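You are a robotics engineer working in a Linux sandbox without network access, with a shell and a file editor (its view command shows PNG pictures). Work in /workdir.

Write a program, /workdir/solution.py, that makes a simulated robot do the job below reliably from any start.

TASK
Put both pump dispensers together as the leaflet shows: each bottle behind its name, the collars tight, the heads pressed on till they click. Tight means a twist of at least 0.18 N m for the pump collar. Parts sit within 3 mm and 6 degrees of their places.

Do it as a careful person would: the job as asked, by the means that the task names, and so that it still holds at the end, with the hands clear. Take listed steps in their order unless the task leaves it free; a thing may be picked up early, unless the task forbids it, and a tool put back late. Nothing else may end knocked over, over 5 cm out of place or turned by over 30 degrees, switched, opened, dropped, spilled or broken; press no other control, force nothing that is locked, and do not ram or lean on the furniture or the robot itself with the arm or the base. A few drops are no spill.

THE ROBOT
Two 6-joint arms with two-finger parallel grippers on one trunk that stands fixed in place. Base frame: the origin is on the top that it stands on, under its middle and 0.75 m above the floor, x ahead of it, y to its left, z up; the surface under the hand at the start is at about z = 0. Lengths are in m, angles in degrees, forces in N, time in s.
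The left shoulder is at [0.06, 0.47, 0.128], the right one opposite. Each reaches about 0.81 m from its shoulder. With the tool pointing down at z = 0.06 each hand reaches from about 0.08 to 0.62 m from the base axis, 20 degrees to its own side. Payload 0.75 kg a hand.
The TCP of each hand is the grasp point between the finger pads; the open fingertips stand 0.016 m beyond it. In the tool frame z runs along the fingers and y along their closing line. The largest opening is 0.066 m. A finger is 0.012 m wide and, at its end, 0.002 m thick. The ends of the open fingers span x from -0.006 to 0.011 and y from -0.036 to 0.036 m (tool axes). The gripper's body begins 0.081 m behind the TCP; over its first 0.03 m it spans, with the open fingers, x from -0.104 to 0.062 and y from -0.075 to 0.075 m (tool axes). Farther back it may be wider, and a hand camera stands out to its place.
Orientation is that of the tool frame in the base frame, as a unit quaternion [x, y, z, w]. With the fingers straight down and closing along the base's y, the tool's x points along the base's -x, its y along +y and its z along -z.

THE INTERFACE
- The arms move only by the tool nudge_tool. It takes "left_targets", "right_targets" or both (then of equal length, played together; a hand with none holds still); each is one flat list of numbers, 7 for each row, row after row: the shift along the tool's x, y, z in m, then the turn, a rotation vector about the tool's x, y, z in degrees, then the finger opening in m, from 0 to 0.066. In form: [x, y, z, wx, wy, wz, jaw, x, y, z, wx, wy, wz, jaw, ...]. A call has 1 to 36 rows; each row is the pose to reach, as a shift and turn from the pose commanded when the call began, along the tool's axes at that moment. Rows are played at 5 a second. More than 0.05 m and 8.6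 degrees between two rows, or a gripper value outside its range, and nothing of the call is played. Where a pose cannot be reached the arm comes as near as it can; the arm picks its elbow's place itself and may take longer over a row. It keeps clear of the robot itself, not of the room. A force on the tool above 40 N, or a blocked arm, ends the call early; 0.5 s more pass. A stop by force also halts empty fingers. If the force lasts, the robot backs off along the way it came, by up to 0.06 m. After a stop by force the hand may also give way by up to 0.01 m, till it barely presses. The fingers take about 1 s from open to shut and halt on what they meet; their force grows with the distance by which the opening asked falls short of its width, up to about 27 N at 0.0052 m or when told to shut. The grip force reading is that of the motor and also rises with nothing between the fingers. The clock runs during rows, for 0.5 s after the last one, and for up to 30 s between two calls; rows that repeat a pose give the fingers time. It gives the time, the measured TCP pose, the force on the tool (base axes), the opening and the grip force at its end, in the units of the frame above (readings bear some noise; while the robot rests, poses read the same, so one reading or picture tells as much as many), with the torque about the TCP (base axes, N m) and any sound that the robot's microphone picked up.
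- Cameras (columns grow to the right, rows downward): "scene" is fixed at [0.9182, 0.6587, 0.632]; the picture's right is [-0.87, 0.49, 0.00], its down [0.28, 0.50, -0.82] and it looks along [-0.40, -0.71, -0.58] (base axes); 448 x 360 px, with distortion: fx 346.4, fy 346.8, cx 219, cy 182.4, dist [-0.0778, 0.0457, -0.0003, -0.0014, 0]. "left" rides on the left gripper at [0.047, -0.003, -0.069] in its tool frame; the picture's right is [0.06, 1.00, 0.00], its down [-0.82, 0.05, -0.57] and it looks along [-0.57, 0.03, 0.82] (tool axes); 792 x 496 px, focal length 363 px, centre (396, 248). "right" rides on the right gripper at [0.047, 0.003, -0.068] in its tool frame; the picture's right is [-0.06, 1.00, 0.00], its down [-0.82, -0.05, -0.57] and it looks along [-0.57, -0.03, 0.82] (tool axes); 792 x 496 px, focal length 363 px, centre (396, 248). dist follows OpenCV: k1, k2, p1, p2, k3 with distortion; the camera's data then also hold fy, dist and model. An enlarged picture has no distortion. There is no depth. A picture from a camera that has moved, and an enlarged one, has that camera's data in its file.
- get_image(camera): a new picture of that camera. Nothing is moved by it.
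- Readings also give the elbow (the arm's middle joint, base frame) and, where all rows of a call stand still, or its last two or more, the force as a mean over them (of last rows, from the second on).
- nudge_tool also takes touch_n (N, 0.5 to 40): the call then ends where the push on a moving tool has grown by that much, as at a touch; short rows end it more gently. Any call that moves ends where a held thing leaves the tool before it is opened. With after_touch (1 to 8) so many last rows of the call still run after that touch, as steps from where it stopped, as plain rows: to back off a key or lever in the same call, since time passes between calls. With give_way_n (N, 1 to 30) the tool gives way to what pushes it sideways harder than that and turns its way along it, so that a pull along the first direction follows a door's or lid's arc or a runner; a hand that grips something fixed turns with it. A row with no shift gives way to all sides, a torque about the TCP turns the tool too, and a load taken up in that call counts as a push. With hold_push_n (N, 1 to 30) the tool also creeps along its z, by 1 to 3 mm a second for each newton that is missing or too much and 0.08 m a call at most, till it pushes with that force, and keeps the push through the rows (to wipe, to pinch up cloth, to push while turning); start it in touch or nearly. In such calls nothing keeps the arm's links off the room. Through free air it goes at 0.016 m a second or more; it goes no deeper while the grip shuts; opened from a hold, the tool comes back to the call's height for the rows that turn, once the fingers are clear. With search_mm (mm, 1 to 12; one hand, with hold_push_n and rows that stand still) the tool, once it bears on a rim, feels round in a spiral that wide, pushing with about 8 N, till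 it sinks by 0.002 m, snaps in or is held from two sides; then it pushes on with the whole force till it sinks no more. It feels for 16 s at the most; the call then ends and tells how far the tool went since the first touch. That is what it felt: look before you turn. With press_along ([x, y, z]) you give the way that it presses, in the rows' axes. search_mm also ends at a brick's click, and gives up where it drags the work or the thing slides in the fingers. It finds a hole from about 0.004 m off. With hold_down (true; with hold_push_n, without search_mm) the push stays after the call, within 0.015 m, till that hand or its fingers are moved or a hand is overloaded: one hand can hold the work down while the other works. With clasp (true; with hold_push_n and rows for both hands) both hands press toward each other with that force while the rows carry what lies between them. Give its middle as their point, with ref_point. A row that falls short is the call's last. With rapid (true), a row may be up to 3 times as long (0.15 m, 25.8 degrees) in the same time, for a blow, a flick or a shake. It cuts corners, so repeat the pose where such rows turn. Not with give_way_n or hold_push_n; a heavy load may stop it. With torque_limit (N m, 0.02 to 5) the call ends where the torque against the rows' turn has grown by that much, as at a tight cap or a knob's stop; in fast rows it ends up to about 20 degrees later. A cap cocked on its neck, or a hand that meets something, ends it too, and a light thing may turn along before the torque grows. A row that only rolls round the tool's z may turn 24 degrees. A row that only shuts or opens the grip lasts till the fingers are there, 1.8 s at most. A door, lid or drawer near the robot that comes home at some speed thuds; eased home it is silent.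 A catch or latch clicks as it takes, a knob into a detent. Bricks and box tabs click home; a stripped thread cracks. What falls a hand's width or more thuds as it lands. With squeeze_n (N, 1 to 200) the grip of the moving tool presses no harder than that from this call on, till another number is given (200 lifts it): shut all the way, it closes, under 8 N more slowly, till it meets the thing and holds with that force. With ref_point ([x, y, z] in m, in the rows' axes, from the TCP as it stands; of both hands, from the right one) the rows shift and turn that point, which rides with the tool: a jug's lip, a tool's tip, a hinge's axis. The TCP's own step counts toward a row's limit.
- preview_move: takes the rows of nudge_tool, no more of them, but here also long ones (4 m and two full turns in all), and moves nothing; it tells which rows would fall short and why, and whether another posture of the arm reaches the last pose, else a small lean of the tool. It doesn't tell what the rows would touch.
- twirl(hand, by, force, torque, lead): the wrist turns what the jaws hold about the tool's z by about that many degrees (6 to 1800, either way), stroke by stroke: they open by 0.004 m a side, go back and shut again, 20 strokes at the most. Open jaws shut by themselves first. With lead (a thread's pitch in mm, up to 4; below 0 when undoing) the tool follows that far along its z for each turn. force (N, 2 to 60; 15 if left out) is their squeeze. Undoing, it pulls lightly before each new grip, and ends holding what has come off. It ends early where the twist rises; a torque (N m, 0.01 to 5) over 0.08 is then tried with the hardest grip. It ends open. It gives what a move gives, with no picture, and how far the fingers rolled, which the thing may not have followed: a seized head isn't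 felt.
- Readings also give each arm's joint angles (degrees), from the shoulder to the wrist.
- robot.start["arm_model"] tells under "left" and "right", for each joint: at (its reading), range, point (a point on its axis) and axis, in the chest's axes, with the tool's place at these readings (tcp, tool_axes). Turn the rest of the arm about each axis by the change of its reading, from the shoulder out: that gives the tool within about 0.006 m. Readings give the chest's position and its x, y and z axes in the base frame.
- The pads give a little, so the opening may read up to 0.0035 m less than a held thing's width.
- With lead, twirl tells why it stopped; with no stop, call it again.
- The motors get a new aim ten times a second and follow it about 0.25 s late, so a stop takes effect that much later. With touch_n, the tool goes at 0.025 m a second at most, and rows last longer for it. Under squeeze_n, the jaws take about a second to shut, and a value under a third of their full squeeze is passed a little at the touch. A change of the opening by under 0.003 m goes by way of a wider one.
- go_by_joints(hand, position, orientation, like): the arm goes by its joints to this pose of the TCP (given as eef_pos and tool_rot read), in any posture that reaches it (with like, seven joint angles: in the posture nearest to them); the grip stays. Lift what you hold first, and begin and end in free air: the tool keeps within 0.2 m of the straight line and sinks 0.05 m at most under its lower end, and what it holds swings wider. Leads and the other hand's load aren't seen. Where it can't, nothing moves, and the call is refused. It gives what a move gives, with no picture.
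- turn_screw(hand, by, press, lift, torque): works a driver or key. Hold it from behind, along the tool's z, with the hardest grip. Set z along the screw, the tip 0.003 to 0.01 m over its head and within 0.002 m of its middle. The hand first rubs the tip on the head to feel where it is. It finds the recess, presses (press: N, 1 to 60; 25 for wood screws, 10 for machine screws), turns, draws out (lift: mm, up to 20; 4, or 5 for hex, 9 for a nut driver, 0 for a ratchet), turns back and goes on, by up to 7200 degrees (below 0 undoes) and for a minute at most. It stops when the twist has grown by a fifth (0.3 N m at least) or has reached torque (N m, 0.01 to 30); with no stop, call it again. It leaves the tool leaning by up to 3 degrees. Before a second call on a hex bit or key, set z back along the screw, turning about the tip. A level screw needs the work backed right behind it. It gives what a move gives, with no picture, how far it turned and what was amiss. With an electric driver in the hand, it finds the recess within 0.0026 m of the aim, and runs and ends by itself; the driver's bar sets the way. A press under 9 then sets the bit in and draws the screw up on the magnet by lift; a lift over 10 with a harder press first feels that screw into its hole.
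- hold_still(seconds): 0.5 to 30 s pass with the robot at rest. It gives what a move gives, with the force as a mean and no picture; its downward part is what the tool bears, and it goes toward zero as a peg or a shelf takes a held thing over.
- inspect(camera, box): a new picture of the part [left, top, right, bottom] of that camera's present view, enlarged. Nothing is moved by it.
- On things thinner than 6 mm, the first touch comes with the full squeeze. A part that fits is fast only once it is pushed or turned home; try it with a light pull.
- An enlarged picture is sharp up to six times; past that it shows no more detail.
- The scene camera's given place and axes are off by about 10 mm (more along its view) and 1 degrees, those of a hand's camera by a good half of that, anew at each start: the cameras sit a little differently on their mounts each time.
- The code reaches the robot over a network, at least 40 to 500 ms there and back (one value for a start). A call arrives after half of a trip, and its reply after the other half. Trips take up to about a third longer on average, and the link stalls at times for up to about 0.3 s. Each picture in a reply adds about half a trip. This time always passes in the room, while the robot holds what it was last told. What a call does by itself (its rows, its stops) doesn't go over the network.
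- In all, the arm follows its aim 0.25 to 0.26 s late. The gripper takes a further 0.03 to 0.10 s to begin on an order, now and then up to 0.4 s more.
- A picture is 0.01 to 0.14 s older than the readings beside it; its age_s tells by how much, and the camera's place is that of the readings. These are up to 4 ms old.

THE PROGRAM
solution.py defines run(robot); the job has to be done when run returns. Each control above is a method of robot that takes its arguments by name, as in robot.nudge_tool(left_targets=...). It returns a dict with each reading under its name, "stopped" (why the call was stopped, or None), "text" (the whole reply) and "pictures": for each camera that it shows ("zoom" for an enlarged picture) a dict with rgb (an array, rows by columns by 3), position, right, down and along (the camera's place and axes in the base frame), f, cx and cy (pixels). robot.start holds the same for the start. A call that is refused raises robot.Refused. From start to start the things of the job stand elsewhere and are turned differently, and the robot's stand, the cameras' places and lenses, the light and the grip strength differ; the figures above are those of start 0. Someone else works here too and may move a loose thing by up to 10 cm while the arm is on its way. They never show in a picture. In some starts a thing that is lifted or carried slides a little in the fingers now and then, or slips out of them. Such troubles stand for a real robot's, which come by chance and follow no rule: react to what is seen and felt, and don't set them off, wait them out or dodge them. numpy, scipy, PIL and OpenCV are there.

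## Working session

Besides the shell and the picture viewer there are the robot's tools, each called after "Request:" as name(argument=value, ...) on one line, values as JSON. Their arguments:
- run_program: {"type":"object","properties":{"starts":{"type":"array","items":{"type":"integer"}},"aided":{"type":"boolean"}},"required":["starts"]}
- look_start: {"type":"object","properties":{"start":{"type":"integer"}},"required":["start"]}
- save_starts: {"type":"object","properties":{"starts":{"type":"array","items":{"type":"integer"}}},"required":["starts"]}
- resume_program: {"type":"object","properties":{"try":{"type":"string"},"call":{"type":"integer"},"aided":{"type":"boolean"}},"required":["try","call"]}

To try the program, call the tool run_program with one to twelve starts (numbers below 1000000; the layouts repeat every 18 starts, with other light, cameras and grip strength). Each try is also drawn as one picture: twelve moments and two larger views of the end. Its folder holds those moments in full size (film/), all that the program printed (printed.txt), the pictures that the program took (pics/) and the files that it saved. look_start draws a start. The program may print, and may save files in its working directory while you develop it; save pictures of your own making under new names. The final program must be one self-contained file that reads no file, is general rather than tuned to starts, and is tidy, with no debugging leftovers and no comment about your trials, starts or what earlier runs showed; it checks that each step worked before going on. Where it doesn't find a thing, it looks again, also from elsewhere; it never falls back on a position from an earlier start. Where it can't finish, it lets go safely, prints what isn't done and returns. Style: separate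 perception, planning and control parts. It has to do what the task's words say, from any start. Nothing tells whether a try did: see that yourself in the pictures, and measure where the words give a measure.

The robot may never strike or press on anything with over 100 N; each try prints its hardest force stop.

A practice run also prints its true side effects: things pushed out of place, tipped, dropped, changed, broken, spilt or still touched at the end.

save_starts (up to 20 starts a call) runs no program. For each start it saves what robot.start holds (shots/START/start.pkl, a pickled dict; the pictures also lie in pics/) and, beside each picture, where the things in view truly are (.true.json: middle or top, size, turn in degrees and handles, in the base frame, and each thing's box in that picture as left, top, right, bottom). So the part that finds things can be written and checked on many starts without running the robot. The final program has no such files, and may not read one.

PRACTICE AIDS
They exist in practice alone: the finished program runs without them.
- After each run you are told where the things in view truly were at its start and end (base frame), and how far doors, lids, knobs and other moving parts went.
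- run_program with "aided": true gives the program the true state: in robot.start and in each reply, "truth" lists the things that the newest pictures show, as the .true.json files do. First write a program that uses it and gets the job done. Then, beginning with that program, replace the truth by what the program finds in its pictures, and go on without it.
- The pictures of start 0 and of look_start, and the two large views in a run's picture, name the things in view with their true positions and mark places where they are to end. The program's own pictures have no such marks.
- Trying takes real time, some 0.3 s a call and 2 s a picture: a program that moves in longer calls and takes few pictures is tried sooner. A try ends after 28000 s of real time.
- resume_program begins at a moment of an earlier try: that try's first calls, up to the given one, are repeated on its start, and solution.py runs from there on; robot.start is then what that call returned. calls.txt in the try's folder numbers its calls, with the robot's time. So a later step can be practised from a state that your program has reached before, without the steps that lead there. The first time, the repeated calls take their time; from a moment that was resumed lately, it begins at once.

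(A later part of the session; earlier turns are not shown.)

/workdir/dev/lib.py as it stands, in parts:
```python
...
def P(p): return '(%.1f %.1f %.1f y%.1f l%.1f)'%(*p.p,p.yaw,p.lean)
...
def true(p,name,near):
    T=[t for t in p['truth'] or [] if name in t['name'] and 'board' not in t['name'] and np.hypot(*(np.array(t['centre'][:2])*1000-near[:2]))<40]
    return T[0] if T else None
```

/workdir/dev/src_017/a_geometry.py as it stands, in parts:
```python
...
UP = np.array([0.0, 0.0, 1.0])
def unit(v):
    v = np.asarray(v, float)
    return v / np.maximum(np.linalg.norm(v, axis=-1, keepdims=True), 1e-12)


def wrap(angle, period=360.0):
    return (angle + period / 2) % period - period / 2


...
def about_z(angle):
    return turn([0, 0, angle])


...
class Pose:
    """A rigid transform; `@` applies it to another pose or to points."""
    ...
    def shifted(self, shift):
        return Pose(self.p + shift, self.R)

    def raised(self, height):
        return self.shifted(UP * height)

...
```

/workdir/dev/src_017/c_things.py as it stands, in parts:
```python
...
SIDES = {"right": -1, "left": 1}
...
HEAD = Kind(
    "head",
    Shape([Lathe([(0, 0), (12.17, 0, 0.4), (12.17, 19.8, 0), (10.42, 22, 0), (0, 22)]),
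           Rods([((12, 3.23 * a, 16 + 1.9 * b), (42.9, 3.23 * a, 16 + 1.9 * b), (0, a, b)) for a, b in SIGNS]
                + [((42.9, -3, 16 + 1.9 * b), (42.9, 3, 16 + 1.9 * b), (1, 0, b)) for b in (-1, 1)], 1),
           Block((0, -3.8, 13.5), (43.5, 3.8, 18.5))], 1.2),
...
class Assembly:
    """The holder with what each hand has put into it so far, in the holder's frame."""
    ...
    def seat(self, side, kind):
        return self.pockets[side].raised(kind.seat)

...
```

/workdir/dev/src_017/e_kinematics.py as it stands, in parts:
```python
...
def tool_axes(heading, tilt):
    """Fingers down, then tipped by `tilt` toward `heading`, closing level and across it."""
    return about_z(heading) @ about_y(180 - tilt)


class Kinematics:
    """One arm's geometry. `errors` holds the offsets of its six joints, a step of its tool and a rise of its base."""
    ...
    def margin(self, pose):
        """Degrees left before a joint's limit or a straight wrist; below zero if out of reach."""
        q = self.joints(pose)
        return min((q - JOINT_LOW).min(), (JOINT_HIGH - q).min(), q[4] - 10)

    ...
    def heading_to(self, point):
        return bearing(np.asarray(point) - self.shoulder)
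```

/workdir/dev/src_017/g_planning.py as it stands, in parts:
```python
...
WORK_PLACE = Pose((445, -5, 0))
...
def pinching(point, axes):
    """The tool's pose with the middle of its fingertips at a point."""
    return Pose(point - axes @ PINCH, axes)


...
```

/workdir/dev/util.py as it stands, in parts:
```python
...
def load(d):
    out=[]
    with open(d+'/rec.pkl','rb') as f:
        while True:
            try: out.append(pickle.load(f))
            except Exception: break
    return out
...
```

```bash
cd /workdir/dev && cat mk.sh wrap.py snap.py z_spy.py; echo ------; cat lib.py; echo -----; cat fin.py; echo ----; cat ed.py; cat mkres.py
```

```text
#!/bin/bash
cd /workdir/dev; cat src/*.py wrap.py snap.py "$@" > ../solution.py; python3 -c "import ast;ast.parse(open('../solution.py').read())"

# ---- development wrapper ----
import pickle, time, traceback
np.set_printoptions(precision=2, suppress=True, linewidth=220)
_f=open('log.txt','w')
def log(*a): print('%4d %5.0f'%(REC.n,REC.clock),*a,file=_f,flush=True)
class Rec:
    def __init__(s,robot):
        global REC; REC=s
        s.robot=robot; s.start=robot.start; s.Refused=robot.Refused; s.f=open('rec.pkl','wb'); s.n=0; s.tag=''; s.clock=0; s.truth=robot.start.get('truth',[])
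        s.put('start',{},robot.start)
    def put(s,name,kw,r):
        r2={k:v for k,v in r.items() if k!='pictures'}
        r2['pictures']={k:{a:b for a,b in v.items() if a!='rgb'} for k,v in r.get('pictures',{}).items()} if name in('start','get_image','inspect') else {}
        if name not in('start','get_image','inspect'): r2.pop('truth',None)
        pickle.dump((s.n,s.tag,name,kw,r2),s.f); s.f.flush(); s.n+=1; s.clock=r.get('clock',s.clock)
        if 'clock' in r: s.last=r
        if name in('get_image','inspect'): s.truth=r.get('truth',[])
        elif name!='start':
            x=[l for l in r['text'].split('\n') if l and not l.startswith(('left_','right_','chest','clock','stops so far')) and 'joints allow' not in l]
            if x or r['stopped']: log('   >>',x,r['stopped'])
    def __getattr__(s,name):
        def f(**kw):
            r=getattr(s.robot,name)(**kw); s.put(name,kw,r); return r
        return f
main=run
def run(robot):
    robot=Rec(robot)
    try: main(robot)
    except BaseException: log(traceback.format_exc()); print(traceback.format_exc()[-150:])
    log('cpu',time.process_time())
def draw(view,items,gamma=0.7):
    im=np.uint8(255*(view.rgb[...,::-1]/255)**gamma).copy()
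    for shape,pose in items:
        _,px,n=view.outline(shape,pose)
        if len(px)==0: continue
        off,cl=view.edges_near(px,n,2)
        for (x,y),o,c in zip(px,off,cl): cv2.circle(im,(int(x*16),int(y*16)),12,(0,255,0) if c>0.3 and abs(o)<1 else (0,0,255),-1,cv2.LINE_AA,4)
    return im
def P(p): return '(%.1f %.1f %.1f y%.1f l%.1f)'%(*p.p,p.yaw,p.lean)
def truth(name,near):
    T=[t for t in REC.truth if name in t['name'] and 'board' not in t['name']]
    if not T: return '-'
    t=min(T,key=lambda t:np.hypot(*(np.array(t['centre'][:2])*1000-near[:2])))
    return 'TRUE(%d %d z%d..%d y%d l%d)'%(*np.rint(np.array(t['centre'][:2])*1000),*np.rint(np.array(t['foot_top_z'])*1000),t['yaw']-90,t['tilt'])
def spy(cls,name,fmt):
    f=getattr(cls,name) if cls else globals()[name]
    def g(*a,**k):
        t=time.process_time(); r=f(*a,**k); t=time.process_time()-t; x=fmt(r,*a,**k)
        if x: log(name,x,'%.1fs'%t if t>0.5 else '')
        return r
    setattr(cls,name,g) if cls else globals().__setitem__(name,g)

# ---- snapshots of the Job's state ----
import pickle, io
def dump_job(job,G):
    class Pk(pickle.Pickler):
        def persistent_id(s,o):
            if isinstance(o,type) and o.__name__ in G and o.__module__==G['Pose'].__module__: return o.__name__
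            if isinstance(o,G['Kind']): return o.name.upper()
            if o is job.robot: return 'ROBOT'
    b=io.BytesIO(); Pk(b).dump(job); return b.getvalue()
def load_job(data,G,robot):
    class Un(pickle.Unpickler):
        def persistent_load(s,k): return robot if k=='ROBOT' else G[k]
    return Un(io.BytesIO(data)).load()
def keep_snaps(G,path='snaps.pkl'):
    import sys
    f=open(path,'wb'); J=G.setdefault('JOBS',[]); init=G['Job'].__init__; view=G['HandCamera'].view; park=G['Hand'].park
    def put(tag,side): 
        if J: pickle.dump((G['REC'].n-1,tag,side,dump_job(J[-1],G)),f); f.flush()
    def i(s,*a): init(s,*a); J.append(s)
    def v(s): r=view(s); put('/'.join(n for n in(sys._getframe(k).f_code.co_name for k in range(1,6)) if n!='g'),s.arm.side); return r
    def p(s): park(s); put('park',s.side)
    G['Job'].__init__=i; G['HandCamera'].view=v; G['Hand'].park=p
def snaps(d):
    out=[]
    with open(f'/workdir/runs/{d}/snaps.pkl','rb') as f:
        while True:
            try: out.append(pickle.load(f))
            except Exception: return out

def save(view,items,name):
    cv2.imwrite('v%04d_%s.jpg'%(REC.n-1,name),draw(view,items),[cv2.IMWRITE_JPEG_QUALITY,90])
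def C(kind,pose): return '[%.1f %.1f z%.1f y%.1f l%.1f]'%(*(pose@(UP*kind.height/2))[:2],pose.p[2],pose.yaw,pose.lean)
KOF={id(k.shape):k for k in KINDS}
import sys
def _m(m,view,shape,who):
    k=KOF.get(id(shape)); name=k.name if k else 'tray' if who=='see_tray' else 'holder'
    save(view,[(shape,m.pose)],who+'_'+name)
    return '%s %s %s sc %.2f n %d %s'%(who,name,C(k,m.pose) if k else P(m.pose),m.score,m.count,truth(name,m.pose.p))
def _loc(m,view,shape,*a,**k):
    who=sys._getframe(2).f_code.co_name
    return None if who in('<listcomp>','search_holder') else _m(m,view,shape,who)
spy(None,'locate',_loc)
spy(Bench,'match_fitted',lambda m,s,view,kind,sig:_m(m,view,kind.shape,'guide' if sig[2]<1 else 'done'))
def _held(view,s):
    c,view.covers=view.covers,[]; p=s.arm.pose@s.held; m=refine([(view,s.load.shape)],p,1e6*np.eye(6),reaches=(1.5,)); t=_m(m,view,s.load.shape,'held'); view.covers=c
    return t+' at %s gap %.1f'%(s.held@(UP*s.load.grip),s.arm.gap)
spy(Bench,'see_held',_held)
spy(Bench,'search_holder',lambda p,s:P(p)+truth('holder',p.p) if p else 'none')
spy(HandCamera,'find_mount',lambda r,s,_:'%.2f %s'%(r,s.mount.p-s.told_mount.p))
spy(None,'name_contrast',lambda r,*a:str((r[0],r[1]*100)))
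spy(Assembly,'assign',lambda r,s,*a:str(a))
spy(None,'plan_slide',lambda r,m,a,h,g,b:'%s %s tilt %d w %d share %.1f from %s to %s'%(r[0],r[1].tool@PINCH,180-r[1].tool.lean,r[1].width,r[2],P(h),P(g)))
spy(None,'plan_grip',lambda r,m,k,p,*a:'%s %s tilt %.0f swerve %.0f'%(m.side,k.name,180-Pose(R=r).lean,wrap(bearing(r[:,1])-90-m.heading_to(p.p))))
spy(None,'plan_stroke',lambda r,*a:'%d tilt %.0f'%(len(r),180-Pose(R=r[0]).lean))
_settle=Arm.settle
def settle(s,g,point=PINCH,**k):
    n=REC.n; r=_settle(s,g,point,**k); log('settle',sys._getframe(1).f_code.co_name,REC.n-n,'' if r else 'FAILED',s.miss(g,point)); return r
Arm.settle=settle
def state(s,tag):
    REC.get_image(camera='scene'); p=s.pose.p
    log('   ',tag,*[k+truth(k,p)[4:] for k in('collar','piston','head','bottle','holder')])
spy(Arm,'drag',lambda r,s,g:str(s.miss(g)))
spy(Hand,'lower',lambda r,s,t,h:'%s %s %s'%(h,r,s.arm.miss(s.holding_at(t,h),s.bench.held.p)))
_go=Arm.go
def go(s,*poses,**k):
    try: _go(s,*poses,**k)
    finally:
        if 'force' in k: log('   push',k['force'],'miss',s.miss(poses[-1]),'lag6 %.2f'%(s.joints-s.aim)[5],'F',s.force,'T',s.torque,'gap %.1f'%s.gap)
        if 'torque_limit' in k and REC.last['stopped'] or sys._getframe(1).f_code.co_name=='press_on': state(s,'state')
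Arm.go=go
def _init(s,*a): Exception.__init__(s,*a); log('TROUBLE',*a)
Trouble.__init__=_init
def zoom(point,name,span=110):
    cv2.imwrite('z%04d_%s.jpg'%(REC.n,name),np.uint8(scene_view(REC,point,span).rgb[...,::-1]))
spy(Job,'clear_away',lambda r,s:zoom(s.holder.p+UP*90,'end') or 'END '+str(s.undone()))
keep_snaps(globals())
------
import os; os.environ['OMP_NUM_THREADS']=os.environ['OPENBLAS_NUM_THREADS']='1'
import sys,json; sys.path.insert(0,'/workdir/dev')
from util import *
exec(''.join(open(f).read() for f in sorted(glob.glob('/workdir/dev/src/*.py'))))
np.set_printoptions(precision=2,suppress=True,linewidth=200)
def P(p): return '(%.1f %.1f %.1f y%.1f l%.1f)'%(*p.p,p.yaw,p.lean)
def draw(view,items,gamma=0.7,zoom=1,at=None,size=None):
    im=np.uint8(255*(view.rgb[...,::-1]/255)**gamma).copy(); o=np.zeros(2)
    if at is not None:
        o=view.project(at)-np.array(size)/2/zoom; im=cv2.warpAffine(im,np.array([[zoom,0,-o[0]*zoom],[0,zoom,-o[1]*zoom]]),size,flags=cv2.INTER_CUBIC)
    for shape,pose in items:
        _,px,n=view.outline(shape,pose)
        if len(px)==0: continue
        off,cl=view.edges_near(px,n,2)
        for (x,y),f,c in zip((px-o)*zoom,off,cl): cv2.circle(im,(int(x*16),int(y*16)),14,(0,255,0) if c>0.3 and abs(f)<1 else (0,0,255),-1,cv2.LINE_AA,4)
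    return im
def label(im,t):
    for c,k in(((0,0,0),3),((0,255,255),1)): cv2.putText(im,t,(3,14),0,.45,c,k,cv2.LINE_AA)
    return im
from snap import *
class Still:
    """robot that only serves one recorded picture"""
    def __init__(s,p): s.p=p
    def get_image(s,camera): return {'pictures':{camera:dict(s.p,rgb=rgb(s.p))}}
def shots(pattern,want):
    """yields (run, n, hand, picture) for snapshots where want(tag,hand)"""
    for d in sorted(glob.glob(f'/workdir/runs/{pattern}*')):
        if not os.path.exists(d+'/snaps.pkl'): continue
        Q={p['n']:p for p in pics(d)}; d=d.split('/')[-1]
        for n,tag,side,data in snaps(d):
            if tag=='park': continue
            h=load_job(data,globals(),Still(Q[n])).hands[side]
            if want(tag,h): yield d,n,h,Q[n]
def true(p,name,near):
    T=[t for t in p['truth'] or [] if name in t['name'] and 'board' not in t['name'] and np.hypot(*(np.array(t['centre'][:2])*1000-near[:2]))<40]
    return T[0] if T else None
-----
# final true state of runs: fin.py 017
import sys,glob,pickle,numpy as np
def recs(d):
    f=open(d+'/rec.pkl','rb')
    while True:
        try: yield pickle.load(f)
        except EOFError: return
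if __name__=='__main__':
  for d in sorted(glob.glob(f'/workdir/runs/{sys.argv[1]}*')):
    T=[r for r in recs(d) if r[4].get('truth')][-1][4]['truth']
    if len(sys.argv)>2: print([t for t in T if 'head' in t['name'] or 'piston' in t['name']][:2]); sys.argv.pop()
    h=[t for t in T if 'holder' in t['name']][0]; out=d.split('/')[-1]
    for b in [t for t in T if 'bottle' in t['name']]:
        out+=' | '+b['name'][:4]
        for k in('collar','piston','head'):
            c=[t for t in T if k in t['name'] and np.hypot(*np.subtract(t['centre'],b['centre'])[:2])<.04]
            if c: t=c[0]; out+=' %s(%.1f %.1f z%.1f l%.0f%s)'%(k[0],*np.subtract(t['centre'],b['centre'])[:2]*1000,t['centre'][2]*1000,t['tilt'],' y%d'%(t['yaw']-h['yaw']) if k=='head' else '')
    print(out)
----
def sub(f,a,b):
    f=f if f.startswith('/') else '/workdir/dev/'+f
    s=open(f).read(); assert s.count(a)==1,(f,s.count(a),a); open(f,'w').write(s.replace(a,b))
# mkres.py run n -> res.py with the snapshot after call n
import sys,base64,zlib,pickle; from snap import *; from util import load
d,n=sys.argv[1],int(sys.argv[2]); data=[s for s in snaps(d) if s[0]==n][-1][3]
st=load('/workdir/runs/'+d)[0][4]['pictures']['scene']
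open('res.py','w').write('''
import base64,zlib
def resumed(robot):
    job=load_job(zlib.decompress(base64.b64decode(%r)),globals(),robot); JOBS.append(job); robot.n=%d
    robot.start=dict(robot.start,pictures={'scene':dict(%r,rgb=np.zeros((360,448,3),np.uint8))})
    return job
'''%(base64.b64encode(zlib.compress(data)),n+1,{k:(list(map(float,v)) if hasattr(v,'__len__') else v) for k,v in st.items() if k in('position','right','down','along','f','cx','cy')}))
```

```bash
cd /workdir/dev && cat mock.py; ls ../runs/017_start4 | head -30; ls ../runs | tail -12; df -h /workdir | tail -1
```

```text
# smoke test: kinematic robot, stale pictures, matches echo their guess
import os,sys,pickle
os.environ['OMP_NUM_THREADS']=os.environ['OPENBLAS_NUM_THREADS']='1'
os.makedirs('/tmp/mock',exist_ok=True); os.chdir('/tmp/mock')
exec(compile(open('/workdir/solution.py').read(),'/workdir/solution.py','exec'))
_refine=refine
def refine(sights,pose,prior,anchor=None,reaches=()):
    m=_refine(sights,pose,prior,anchor,(2,)); return Match(anchor or pose,0.9,200,stiffness([.3]*6))
_loc=locate
def locate(view,shape,guess,span,sigmas,turns=(0,),**k):
    if span==60: guess=Pose((float(os.environ.get("X",450)),-10,0),about_z(10))
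    return Match(guess,0.9,200,stiffness([.3]*6))
likely_poses=lambda view,shape,poses,*a:[poses[len(poses)//2]]
class Mock:
    class Refused(Exception): pass
    def __init__(s,n):
        s.start=pickle.load(open(f'/workdir/shots/{n}/start.pkl','rb')); s.A={h:Arm(s,h) for h in SIDES}; s.q={h:a.joints for h,a in s.A.items()}; s.cmd={}; s.gap={h:.066 for h in SIDES}; s.t=0
        s.m={h:a.pose.inverse()@eye_of(s.start['pictures'][h]) for h,a in s.A.items()}
    def to(s,h,p):
        a=s.A[h]; c=a.nominal.joints(p); assert np.linalg.norm(a.nominal.pose(c).p-p.p)<.1,'unreachable'
        s.q[h]=np.clip(s.q[h],c+a.lag(c,1),c+a.lag(c,-1))
    def reply(s):
        r=dict(s.start,pictures={},text='',stopped=None,clock=s.t)
        for h,q in s.q.items():
            p=s.A[h].nominal.pose(q); m=-SIDES[h]
            r.update({h+'_eef_pos':p.p/1000,h+'_tool_rot':Rotation.from_matrix(p.R).as_quat(),h+'_joint angles':np.insert(q*[m,1,1,m,1,m],2,0),h+'_finger_gap':s.gap[h]})
        return r
    def go_by_joints(s,hand,position,orientation):
        s.cmd[hand]=Pose(np.array(position)*1000,Rotation.from_quat(orientation).as_matrix()); s.to(hand,s.cmd[hand]); return s.reply()
    def nudge_tool(s,**kw):
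        for h in SIDES:
            if h+'_targets' in kw:
                if h not in s.cmd: a=JOBS[-1].hands[h].arm; s.cmd[h]=a.nominal.pose(a.aim)
                rows=np.reshape(kw[h+'_targets'],(-1,7)); assert 0<len(rows)<=36; c=s.cmd[h]; s.t+=len(rows)*.2+.6
                for x in rows:
                    p=c@Pose(x[:3]*1000,turn(x[3:6])); d=p.step_from(s.cmd[h]); assert np.linalg.norm(d[:3])<50 and np.linalg.norm(d[3:])<8.6 and 0<=x[6]<=.066,d
                    s.cmd[h]=p; s.to(h,p); s.gap[h]=x[6]
                f=sys._getframe()
                while f and 'kind' not in f.f_locals and 'handle' not in f.f_locals: f=f.f_back
                if x[6]==0: s.gap[h]=((f.f_locals.get('handle') or f.f_locals['kind']).width-1 if f else 6)/1000
        if 'torque_limit' in kw:
            s.k=getattr(s,'k',0)+1
            if s.k%3!=1: return dict(s.reply(),stopped='torque',text='the commanded pose is now')
        if any(f.name=='press_on' for f in traceback.extract_stack()): return dict(s.reply(),text='heard: snap')
        return s.reply()
    def hold_still(s,seconds): return s.reply()
    def get_image(s,camera):
        p=s.start['pictures'][camera]
        if camera!='scene': e=s.A[camera].nominal.pose(s.q[camera])@s.m[camera]; p=dict(p,position=e.p/1000,right=e.R[:,0],down=e.R[:,1],along=e.R[:,2])
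        return dict(pictures={camera:p},text='',stopped=None)
    def inspect(s,camera,box): return dict(pictures={'zoom':s.get_image(camera)['pictures'][camera]},text='',stopped=None)
run(Mock(int(sys.argv[1]) if sys.argv[1:] else 3)); print(''.join(open('log.txt').readlines()[-12:]))
calls.txt
film
film.png
log.txt
pics
printed.txt
rec.pkl
snaps.pkl
solution.py
v0013_see_tray_tray.jpg
v0015_see_tray_tray.jpg
v0017_see_tray_tray.jpg
v0019_see_tray_tray.jpg
v0028_see_tray_tray.jpg
v0030_see_tray_tray.jpg
v0032_see_tray_tray.jpg
v0034_see_tray_tray.jpg
v0042_see_holder_holder.jpg
v0052_see_holder_holder.jpg
v0056_name_contrast_holder.jpg
v0056_see_holder_holder.jpg
v0060_name_contrast_holder.jpg
v0060_see_holder_holder.jpg
v0063_name_contrast_holder.jpg
v0065_see_part_bottle.jpg
v0067_see_part_bottle.jpg
v0069_see_part_bottle.jpg
v0074_held_bottle.jpg
v0074_see_holder_holder.jpg
v0076_held_bottle.jpg
016_start7
016_start9
017_start10
017_start12
017_start13
017_start3
017_start4
017_start5
017_start6
017_start8
018_start4
019_start4
/dev/vda        252G  3.8G   78G   5% /
```

```bash
cd /workdir/runs && grep -n -B6 -A14 "left the tool" 017_start12/log.txt | cut -c1-260; echo; grep -l "left the tool" */log.txt; for d in 015_start* 016_start*; do grep -n -B3 -A5 "left the tool" $d/log.txt | cut -c1-260 | sed "s/^/$d /"; done
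```

```text
142- 243   394 settle line_up 0  [ 0.2   0.34 -0.12 -0.14  0.07 -0.05]
143- 244   396 lower 51.5 True [-0.23 -0.68  1.43 -0.14 -0.02 -0.06] 
144- 248   404 plan_grip right spring tilt 22 swerve 0 
145- 250   407 locate see_part spring [588.8 -225.2 z7.2 y-43.2 l0.7] sc 0.62 n 181 TRUE(586 -225 z8..33 y-185 l0) 
146- 252   409 locate see_part spring [588.9 -225.5 z6.6 y-63.2 l0.5] sc 0.57 n 199 TRUE(586 -225 z8..33 y-185 l0) 
147- 253   411 settle reach_for 1  [-0.32 -0.62  0.1  -0.23 -0.    0.13]
148: 256   416    >> ['stopped in row 1 (right hand): the held thing left the tool; the commanded pose is now the measured one'] stopped in row 1 (right hand): the held thing left the tool; the commanded pose is now the measured one
149: 256   416 TROUBLE a move was stopped (stopped in row 1 (right hand): the held thing left the tool; the commanded pose is now the measured one)
150- 259   421 plan_grip right spring tilt 22 swerve -0 
151- 261   424 locate see_part spring [578.5 -231.1 z35.4 y-63.0 l0.6] sc 0.32 n 176 TRUE(586 -226 z8..33 y-184 l0) 
152- 263   426 locate see_part spring [576.2 -232.3 z34.5 y58.1 l0.8] sc 0.24 n 198 TRUE(586 -226 z8..33 y-184 l0) 
153- 265   430 locate search_part spring [589.4 -224.4 z6.5 y-62.4 l1.0] sc 0.56 n 172 TRUE(586 -226 z8..33 y-184 l0) 1.7s
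154- 267   434 locate see_part spring [589.5 -225.1 z8.1 y137.2 l0.1] sc 0.63 n 169 TRUE(586 -226 z8..33 y-184 l0) 
155- 267   434 plan_grip right spring tilt 22 swerve 0 
156- 269   437 locate see_part spring [586.7 -226.5 z9.2 y96.7 l0.5] sc 0.60 n 174 TRUE(586 -226 z8..33 y-184 l0) 
157- 271   439 locate see_part spring [588.4 -226.2 z6.4 y-142.8 l0.3] sc 0.56 n 187 TRUE(586 -226 z8..33 y-184 l0) 
158- 274   443 settle reach_for 3  [-0.3   0.28  0.86 -0.07  0.63  0.06]
159- 278   450 see_held held spring [439.4 -48.2 z150.1 y-119.7 l0.5] sc 0.60 n 155 TRUE(436 -50 z153..178 y-155 l1) at [ 1.98 -0.04 12.86] gap 13.5 
160- 278   450 locate see_holder holder (442.3 -3.0 -0.6 y-0.2 l0.8) sc 0.64 n 524 TRUE(438 -5 z0..38 y0 l0) 
161- 278   450 match_fitted guide barrel [442.9 -49.5 z20.8 y-0.2 l1.4] sc 0.79 n 183 TRUE(438 -52 z22..129 y-156 l0) 
162- 280   453 see_held held spring [441.7 -50.5 z130.9 y-119.7 l0.5] sc 0.59 n 153 TRUE(438 -52 z134..159 y-156 l1) at [ 1.64 -0.03 13.45] gap 13.5 
163- 280   453 locate see_holder holder (442.6 -3.4 -0.2 y-0.0 l0.5) sc 0.62 n 531 TRUE(438 -5 z0..38 y0 l0) 

016_start0/log.txt
017_start12/log.txt
017_start8/log.txt
016_start0 44-  93   154 locate see_part bottle [418.4 294.5 z7.7 y7.7 l0.6] sc 0.59 n 194 TRUE(415 294 z8..112 y6 l0) 
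016_start0 45-  95   156 locate see_part bottle [418.8 294.7 z7.9 y6.7 l0.6] sc 0.70 n 278 TRUE(415 294 z8..112 y6 l0) 
016_start0 46-  97   159 settle reach_for 2  [ 0.1  -0.93 -0.25 -0.49  0.43  0.08]
016_start0 47: 100   165    >> ['heard: thud', 'stopped in row 10 (left hand): the held thing left the tool; the commanded pose is now the measured one'] stopped in row 10 (left hand): the held thing left the tool; the commanded pose is now the measured one
016_start0 48: 100   165 TROUBLE a move was stopped (stopped in row 10 (left hand): the held thing left the tool; the commanded pose is now the measured one)
016_start0 49- 105   172 locate see_part bottle [451.0 163.7 z128.7 y10.6 l0.7] sc 0.10 n 353 TRUE(426 280 z8..112 y6 l0) 
016_start0 50- 107   174 locate search_part bottle [431.8 282.4 z-1.0 y4.0 l0.6] sc 0.54 n 226 TRUE(426 280 z8..112 y6 l0) 2.3s
016_start0 51- 109   179 locate see_part bottle [430.7 279.4 z1.5 y2.7 l0.4] sc 0.54 n 313 TRUE(426 280 z8..112 y6 l0) 
016_start0 52- 111   182 locate see_part bottle [430.5 280.0 z3.0 y6.2 l0.4] sc 0.68 n 313 TRUE(426 280 z8..112 y6 l0) 
016_start0 53- 111   182 plan_grip left bottle tilt 22 swerve -0 
```

```bash
cd /workdir/runs && grep -n -B8 -A14 "left the tool" 017_start8/log.txt | cut -c1-260; tail -32 017_start4/log.txt | cut -c1-240
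```

```text
354- 608   998    push [-0. -0. -7.] miss [ 0.86 -1.82  2.52 -0.27 -0.04 -0.14] lag6 -0.03 F [ 1.4 -2.2  9.5] T [ 0.03  0.   -0.09] gap 23.2
355- 609   998     state collar(431 52 z105..133 y-223 l0) piston(431 53 z116..161 y-263 l2) head(446 54 z152..175 y1 l0) bottle(432 52 z12..116 y0 l0) holder(433 6 z0..38 y2 l0)
356- 611   999     state collar(432 52 z105..133 y-223 l0) piston(431 51 z117..161 y-263 l1) head(447 51 z152..174 y1 l0) bottle(432 52 z12..116 y0 l0) holder(433 6 z0..38 y2 l0)
357- 613  1001 settle press_on 2  [-0.01  0.22  0.78  0.04  0.02 -0.09]
358- 616  1004 match_fitted done head [423.5 51.3 z152.4 y2.1 l0.6] sc 0.82 n 224 TRUE(447 52 z152..174 y1 l1) 
359- 618  1008 plan_slide right [  0.  -45.8  64. ] tilt 54 w 50 share 1.0 from (433.6 4.6 0.0 y1.7 l0.0) to (463.3 -38.2 0.0 y-7.2 l0.0) 
360- 620  1012 locate see_holder holder (433.7 5.1 0.8 y1.5 l0.1) sc 0.55 n 440 TRUE(433 6 z0..38 y2 l0) 0.8s
361- 622  1016 settle grip_holder 1  [-0.92 -0.22  1.4  -0.09  0.47  0.89]
362: 624  1021    >> ['stopped in row 7 (right hand): the held thing left the tool; the commanded pose is now the measured one'] stopped in row 7 (right hand): the held thing left the tool; the commanded pose is now the measured one
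363: 624  1021 TROUBLE a move was stopped (stopped in row 7 (right hand): the held thing left the tool; the commanded pose is now the measured one)
364- 624  1021    push [ 2.33 -4.42  0.  ] miss [-26.49  26.99   0.05   0.52   0.83   4.38] lag6 0.00 F [ 1.7 -0.5  0.3] T [0.03 0.08 0.07] gap 0.0
365- 629  1030 search_holder (469.7 -20.4 0.0 y19.7 l0.0)TRUE(469 -18 z0..38 y20 l0) 5.1s
366- 631  1038 search_holder (469.9 -19.7 -0.0 y20.0 l0.0)TRUE(469 -18 z0..38 y20 l0) 5.7s
367- 633  1047 plan_slide right [  0.  -45.8  64. ] tilt 54 w 50 share 1.0 from (469.9 -19.7 0.0 y20.0 l0.0) to (463.3 -38.2 0.0 y-7.2 l0.0) 
368- 635  1052 locate see_holder holder (470.3 -20.8 -0.3 y20.0 l1.0) sc 0.47 n 437 TRUE(469 -18 z0..38 y20 l0) 0.8s
369- 636  1056 settle grip_holder 0  [ 0.65 -1.02 -0.76 -0.01 -0.02 -0.17]
370- 638  1059    push [-4.06 -2.92  0.  ] miss [12.94 -7.8  -0.04 -0.03  0.09 -2.76] lag6 -0.73 F [10.1  6.7 -0.4] T [0.01 0.02 0.66] gap 49.0
371- 642  1064 drag [ 3.46 -2.8  -1.4  -0.27 -0.14 -0.21] 
372- 645  1067 locate see_holder holder (457.2 -34.6 -0.0 y-4.9 l1.1) sc 0.58 n 468 TRUE(457 -33 z0..38 y-5 l0) 0.8s
373- 648  1074 clear_away END [] 14.1s
374- 648  1074 cpu 98.444703873
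 557   924     state collar(440 -60 z105..133 y-163 l0) piston(439 -60 z116..161 y-106 l2) head(454 -61 z151..174 y-1 l1) bottle(441 -59 z12..116 y-1 l0) holder(442 -13 z0..38 y-1 l0)
 559   925     state collar(440 -59 z105..133 y-163 l0) piston(439 -60 z116..161 y-105 l2) head(454 -61 z152..175 y-1 l1) bottle(441 -59 z12..116 y-1 l0) holder(442 -13 z0..38 y-1 l0)
 561   927 settle press_on 2  [-0.04  0.07  0.64  0.09 -0.41  0.24]
 564   930 match_fitted done head [455.7 -60.8 z152.5 y-0.3 l10.2] sc 0.80 n 208 TRUE(462 -60 z144..176 y0 l10) 0.5s
 566   934 plan_grip left head tilt 22 swerve -15 
 568   938 locate see_part head [628.8 329.3 z6.4 y-2.6 l0.3] sc 0.74 n 225 TRUE(462 -60 z144..176 y0 l10) 
 570   939 locate see_part head [628.9 329.3 z5.7 y-2.6 l0.3] sc 0.80 n 211 TRUE(462 -60 z144..176 y0 l10) 
 575   944 settle reach_for 5  [ 0.16 -0.41 -0.2  -0.23 -0.11 -0.1 ]
 579   952 see_held held head [434.9 30.1 z187.6 y-2.1 l0.2] sc 0.84 n 138 TRUE(462 -60 z144..176 y0 l10) at [ 2.09  0.03 12.61] gap 23.3 
 579   952 locate see_holder holder (434.4 -12.6 2.1 y-1.6 l0.4) sc 0.44 n 479 TRUE(442 -13 z0..38 y-1 l0) 0.5s
 579   952 match_fitted guide piston [436.3 35.2 z118.8 y-1.6 l0.5] sc 0.60 n 122 TRUE(443 34 z116..161 y-261 l3) 
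 581   954 see_held held head [437.4 34.8 z167.4 y-1.9 l0.3] sc 0.83 n 138 TRUE(462 -61 z144..176 y0 l10) at [ 2.06  0.05 12.67] gap 23.3 
 581   954 locate see_holder holder (434.5 -12.9 1.4 y-1.7 l0.4) sc 0.48 n 495 TRUE(442 -13 z0..38 y-1 l0) 
 581   954 match_fitted guide piston [437.1 34.7 z118.4 y-1.7 l1.3] sc 0.68 n 67 TRUE(443 34 z116..161 y-261 l3) 
 583   957 settle line_up 2  [-0.09  0.01 -0.35 -0.15 -0.02  0.04]
 584   958 lower 5 True [ 0.51  0.56 -2.03  0.18  0.03  0.13] 
 585   959    push [-0. -0. -7.] miss [-0.08 -0.11 -0.28 -0.1   0.16  0.04] lag6 0.22 F [ 2.6 -3.4 12.2] T [ 0.08  0.03 -0.02] gap 23.3
 586   959     state collar(442 34 z105..133 y-224 l0) piston(444 34 z116..161 y-260 l4) head(462 -61 z144..176 y0 l11) bottle(442 34 z12..116 y-1 l0) holder(442 -13 z0..38 y-1 l0)
 587   961    >> ['heard: snap'] None
 587   961    push [ -0.  -0. -11.] miss [ 2.57 -1.43  2.33 -0.38 -0.89 -0.12] lag6 0.00 F [-2.2  1.9  6.6] T [-0.05 -0.17  0.1 ] gap 23.3
 588   961     state collar(442 34 z105..133 y-224 l0) piston(442 35 z116..161 y-260 l3) head(462 -61 z144..176 y-1 l11) bottle(442 34 z12..116 y-1 l0) holder(442 -13 z0..38 y-1 l0)
 590   962     state collar(443 34 z105..134 y-224 l1) piston(444 34 z117..161 y-260 l3) head(462 -61 z144..176 y-1 l11) bottle(443 34 z12..117 y-1 l1) holder(442 -13 z0..38 y-1 l0)
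 590   962 settle press_on 0  [-0.1  -0.06 -0.65 -0.   -0.04  0.02]
 593   964 match_fitted done head [437.2 37.6 z153.9 y-1.9 l3.7] sc 0.69 n 220 TRUE(462 -61 z144..176 y-1 l11) 0.5s
 595   969 plan_slide left [ 0.  45.8 64. ] tilt 54 w 50 share 1.0 from (433.2 -12.6 0.0 y-1.6 l0.0) to (541.1 36.7 0.0 y-2.8 l0.0) 
 597   974 locate see_holder holder (434.1 -12.0 -0.1 y-0.9 l0.4) sc 0.50 n 423 TRUE(442 -13 z0..38 y-1 l0) 1.0s
 598   977 settle grip_holder 0  [ 1.39 -1.24  1.27 -0.11 -0.18  0.28]
 600   982    push [4.56 2.05 0.  ] miss [-3.15 -5.46  1.22 -0.34  0.17 -0.83] lag6 0.23 F [-20.4   2.5   0.9] T [-0.12  0.26 -0.2 ] gap 48.9
 604   987 drag [-4.76 -5.09  1.11  0.15  0.05 -0.63] 
 607   990 locate see_holder holder (543.4 41.6 -0.8 y-4.7 l0.2) sc 0.46 n 433 TRUE(551 42 z0..38 y-4 l0) 0.8s
 610   996 clear_away END [] 2.2s
 610   996 cpu 80.105143824
```

```bash
cd /workdir/dev && cat > /tmp/t1.py <<'E'
from lib import *
for n in range(18):
    T=json.load(open(glob.glob(f'/workdir/shots/{n}/pics/*scene*.true.json')[0])); T=T if isinstance(T,list) else T['things']
    h=[t for t in T if 'holder' in t['name']][0]; H=Pose((*np.array(h['centre'][:2])*1000,0),about_z(wrap(h['yaw']-90,180)))
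    out=''
    for back in (0,20):
      G=H.shifted(unit(WORK_PLACE.p-H.p)*back)
      for side in SIDES:
        m=Kinematics(side); p=G@Assembly().seat(side,HEAD)@(UP*14); hd=m.heading_to(p)
        t=[t for t in range(10,70,2) if min(m.margin(pinching(p,tool_axes(hd,t)).raised(z)) for z in(0,25))>10][0]
        out+=' %s hd-yaw %4.0f tilt %d |'%(side,hd-H.yaw,t)
    print(n,P(H),out)
E
python3 /tmp/t1.py 2>&1 || (cp /tmp/t1.py t1.py; python3 t1.py)
```

```text
Traceback (most recent call last):
  File "/tmp/t1.py", line 1, in <module>
    from lib import *
ModuleNotFoundError: No module named 'lib'
0 (451.0 5.0 0.0 y-15.0 l0.0)  right hd-yaw   64 tilt 14 | left hd-yaw  -31 tilt 16 | right hd-yaw   63 tilt 10 | left hd-yaw  -33 tilt 18 |
1 (430.0 28.0 0.0 y25.0 l0.0)  right hd-yaw   25 tilt 20 | left hd-yaw  -74 tilt 10 | right hd-yaw   23 tilt 18 | left hd-yaw  -74 tilt 10 |
2 (558.0 -20.0 0.0 y33.0 l0.0)  right hd-yaw    5 tilt 36 | left hd-yaw  -77 tilt 34 | right hd-yaw    6 tilt 34 | left hd-yaw  -78 tilt 30 |
3 (619.0 -3.0 0.0 y18.0 l0.0)  right hd-yaw   18 tilt 50 | left hd-yaw  -56 tilt 44 | right hd-yaw   19 tilt 44 | left hd-yaw  -57 tilt 40 |
4 (532.0 38.0 0.0 y-2.0 l0.0)  right hd-yaw   46 tilt 36 | left hd-yaw  -37 tilt 24 | right hd-yaw   47 tilt 30 | left hd-yaw  -39 tilt 22 |
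5 (445.0 -21.0 0.0 y38.0 l0.0)  right hd-yaw    7 tilt 16 | left hd-yaw  -90 tilt 16 | right hd-yaw    8 tilt 20 | left hd-yaw  -89 tilt 12 |
6 (432.0 22.0 0.0 y30.0 l0.0)  right hd-yaw   19 tilt 20 | left hd-yaw  -79 tilt 10 | right hd-yaw   17 tilt 18 | left hd-yaw  -80 tilt 10 |
7 (493.0 4.0 0.0 y-13.0 l0.0)  right hd-yaw   58 tilt 22 | left hd-yaw  -31 tilt 24 | right hd-yaw   60 tilt 18 | left hd-yaw  -32 tilt 20 |
8 (502.0 1.0 0.0 y-6.0 l0.0)  right hd-yaw   50 tilt 22 | left hd-yaw  -37 tilt 24 | right hd-yaw   51 tilt 20 | left hd-yaw  -39 tilt 22 |
9 (427.0 -11.0 0.0 y-26.0 l0.0)  right hd-yaw   76 tilt 10 | left hd-yaw  -23 tilt 18 | right hd-yaw   75 tilt 10 | left hd-yaw  -21 tilt 20 |
10 (506.0 -9.0 0.0 y-14.0 l0.0)  right hd-yaw   58 tilt 22 | left hd-yaw  -30 tilt 28 | right hd-yaw   59 tilt 18 | left hd-yaw  -31 tilt 24 |
11 (522.0 -65.0 0.0 y-2.0 l0.0)  right hd-yaw   40 tilt 16 | left hd-yaw  -45 tilt 38 | right hd-yaw   42 tilt 16 | left hd-yaw  -45 tilt 34 |
12 (455.0 -12.0 0.0 y21.0 l0.0)  right hd-yaw   24 tilt 16 | left hd-yaw  -70 tilt 16 | right hd-yaw   26 tilt 16 | left hd-yaw  -71 tilt 10 |
13 (593.0 -55.0 0.0 y16.0 l0.0)  right hd-yaw   18 tilt 36 | left hd-yaw  -59 tilt 48 | right hd-yaw   20 tilt 32 | left hd-yaw  -59 tilt 42 |
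14 (619.0 -62.0 0.0 y-10.0 l0.0)  right hd-yaw   43 tilt 36 | left hd-yaw  -31 tilt 60 | right hd-yaw   45 tilt 32 | left hd-yaw  -31 tilt 54 |
15 (614.0 -45.0 0.0 y6.0 l0.0)  right hd-yaw   28 tilt 40 | left hd-yaw  -47 tilt 52 | right hd-yaw   29 tilt 36 | left hd-yaw  -47 tilt 46 |
16 (547.0 15.0 0.0 y0.0 l0.0)  right hd-yaw   42 tilt 34 | left hd-yaw  -40 tilt 30 | right hd-yaw   43 tilt 30 | left hd-yaw  -41 tilt 26 |
17 (535.0 -8.0 0.0 y2.0 l0.0)  right hd-yaw   39 tilt 28 | left hd-yaw  -44 tilt 30 | right hd-yaw   40 tilt 24 | left hd-yaw  -46 tilt 26 |
```

```bash
cd /workdir/runs && cat 017*/log.txt | grep '>>' | sed 's/^.*>> //; s/[0-9.]\+/N/g' | sort | uniq -c | sort -rn | cut -c1-260 | head -20; cd ../dev; cat stats.py; python3 stats.py 017 s
```

```text
     16 ['stopped in row N (right hand): the torque grew by the amount asked; the commanded pose is now the measured one'] stopped in row N (right hand): the torque grew by the amount asked; the commanded pose is now the measured one
     16 ['stopped in row N (left hand): the torque grew by the amount asked; the commanded pose is now the measured one'] stopped in row N (left hand): the torque grew by the amount asked; the commanded pose is now the measured one
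     16 ['heard: snap'] None
      2 ['stopped in row N (right hand): the held thing left the tool; the commanded pose is now the measured one'] stopped in row N (right hand): the held thing left the tool; the commanded pose is now the measured one
import sys,re,glob,numpy as np,collections
D=collections.defaultdict(list); S=collections.defaultdict(list); L=collections.defaultdict(list)
for d in sorted(glob.glob(f'/workdir/runs/{sys.argv[1]}_start*')):
    kind=''
    for l in open(d+'/log.txt'):
        m=re.search(r'plan_grip \w+ (\w+)',l)
        if m: kind=m[1]; first=True
        m=re.search(r'(\w+) (\w+) [\[(].*?[\])] sc ([\d.]+) n (\d+)',l)
        if m: D[m[1],m[2]+('/'+kind if m[2]=='holder' else '')].append((float(m[3]),int(m[4])))
        m=re.search(r'settle (\w+) (\d+) (FAILED)?',l)
        if m: S[m[1]].append(int(m[2])+(m[3] is not None)*10)
        m=re.search(r'held.* at \[(.*?)\]',l)
        if m and first:
            v=np.array(m[1].split(),float)
            if np.abs(v-(3,0,13)).max()>3: print(d[-8:],l[:150].strip()); first=False
        m=re.search(r'lower (\S+) (\w+) \[(.*?)\]',l)
        if m: L[kind,m[1]].append([*map(float,m[3].split()[:3]),m[2]=='False',stir])
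        stir='push [-0.  -0.  -1.5]' in l
if 's' in sys.argv[2]:
    for k,v in sorted(D.items()): v=np.array(v); print('%s %s'%k,len(v),'sc %.2f %.2f %.2f'%tuple(np.percentile(v[:,0],(0,50,100))),'n %d %d'%tuple(np.percentile(v[:,1],(0,50))),end=' | ')
    print()
if 't' in sys.argv[2]:
    for k,v in S.items(): print(k,sorted(collections.Counter(v).items()))
if 'l' in sys.argv[2]:
    for k,v in L.items(): v=np.array(v); print(*k,len(v),'lat max %.1f'%np.hypot(*v[:,:2].T).max(),'z %.1f..%.1f'%(v[:,2].min(),v[:,2].max()),'fail %d stir %d'%tuple(v[:,3:].sum(0)),end=' | ')
7_start5 98   166 see_held held bottle [435.3 117.7 z41.9 y5.6 l1.0] sc 0.52 n 188 TRUE(429 119 z43..148 y22 l1) at [ 5.39 -0.05 16.05] gap 31.3
7_start6 106   156 see_held held bottle [433.8 117.1 z43.2 y-2.1 l0.3] sc 0.67 n 214 TRUE(426 117 z43..147 y-2 l0) at [ 3.8   0.12 17.79] gap 31.4
done barrel 16 sc 0.65 0.78 0.81 n 150 182 | done bottle 16 sc 0.61 0.72 0.80 n 143 197 | done collar 218 sc 0.49 0.62 0.76 n 127 162 | done head 16 sc 0.52 0.80 0.83 n 208 222 | done piston 16 sc 0.53 0.62 0.72 n 148 161 | done seal 16 sc 0.57 0.78 0.87 n 167 197 | guide barrel 144 sc 0.47 0.72 0.92 n 8 138 | guide bottle 32 sc 0.60 0.72 0.81 n 146 237 | guide piston 34 sc 0.48 0.63 0.78 n 39 88 | guide seal 48 sc 0.42 0.64 0.80 n 49 149 | held ball 32 sc 0.55 0.81 0.97 n 22 23 | held barrel 48 sc 0.63 0.71 0.78 n 170 176 | held bottle 34 sc 0.52 0.70 0.83 n 188 240 | held collar 48 sc 0.45 0.61 0.75 n 138 141 | held head 34 sc 0.62 0.81 0.90 n 132 161 | held piston 32 sc 0.60 0.68 0.75 n 148 158 | held seal 32 sc 0.59 0.72 0.85 n 173 179 | held spring 32 sc 0.39 0.57 0.66 n 151 160 | name_contrast holder/ 24 sc 0.65 0.81 0.89 n 342 365 | search_part head 3 sc 0.67 0.74 0.75 n 189 239 | search_part seal 1 sc 0.74 0.74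 0.74 n 201 201 | search_part spring 1 sc 0.56 0.56 0.56 n 172 172 | see_holder holder/ 35 sc 0.20 0.81 0.92 n 325 433 | see_holder holder/ball 32 sc 0.42 0.59 0.71 n 355 461 | see_holder holder/barrel 48 sc 0.49 0.61 0.70 n 349 429 | see_holder holder/bottle 34 sc 0.60 0.74 0.91 n 153 337 | see_holder holder/collar 48 sc 0.45 0.59 0.70 n 191 379 | see_holder holder/head 53 sc 0.38 0.52 0.62 n 275 398 | see_holder holder/piston 32 sc 0.45 0.59 0.67 n 405 537 | see_holder holder/seal 32 sc 0.50 0.67 0.74 n 280 369 | see_holder holder/spring 32 sc 0.41 0.59 0.72 n 343 470 | see_part ball 32 sc 0.61 0.78 0.90 n 39 45 | see_part barrel 32 sc 0.65 0.72 0.78 n 193 197 | see_part bottle 51 sc 0.36 0.70 0.81 n 139 271 | see_part collar 32 sc 0.51 0.58 0.71 n 154 185 | see_part head 38 sc 0.03 0.77 0.84 n 207 225 | see_part piston 32 sc 0.64 0.72 0.78 n 170 181 | see_part seal 34 sc 0.03 0.80 0.87 n 197 206 | see_part spring 37 sc 0.24 0.55 0.70 n 169 183 | see_tray tray 64 sc 0.55 0.67 0.77 n 586 706 | 
```

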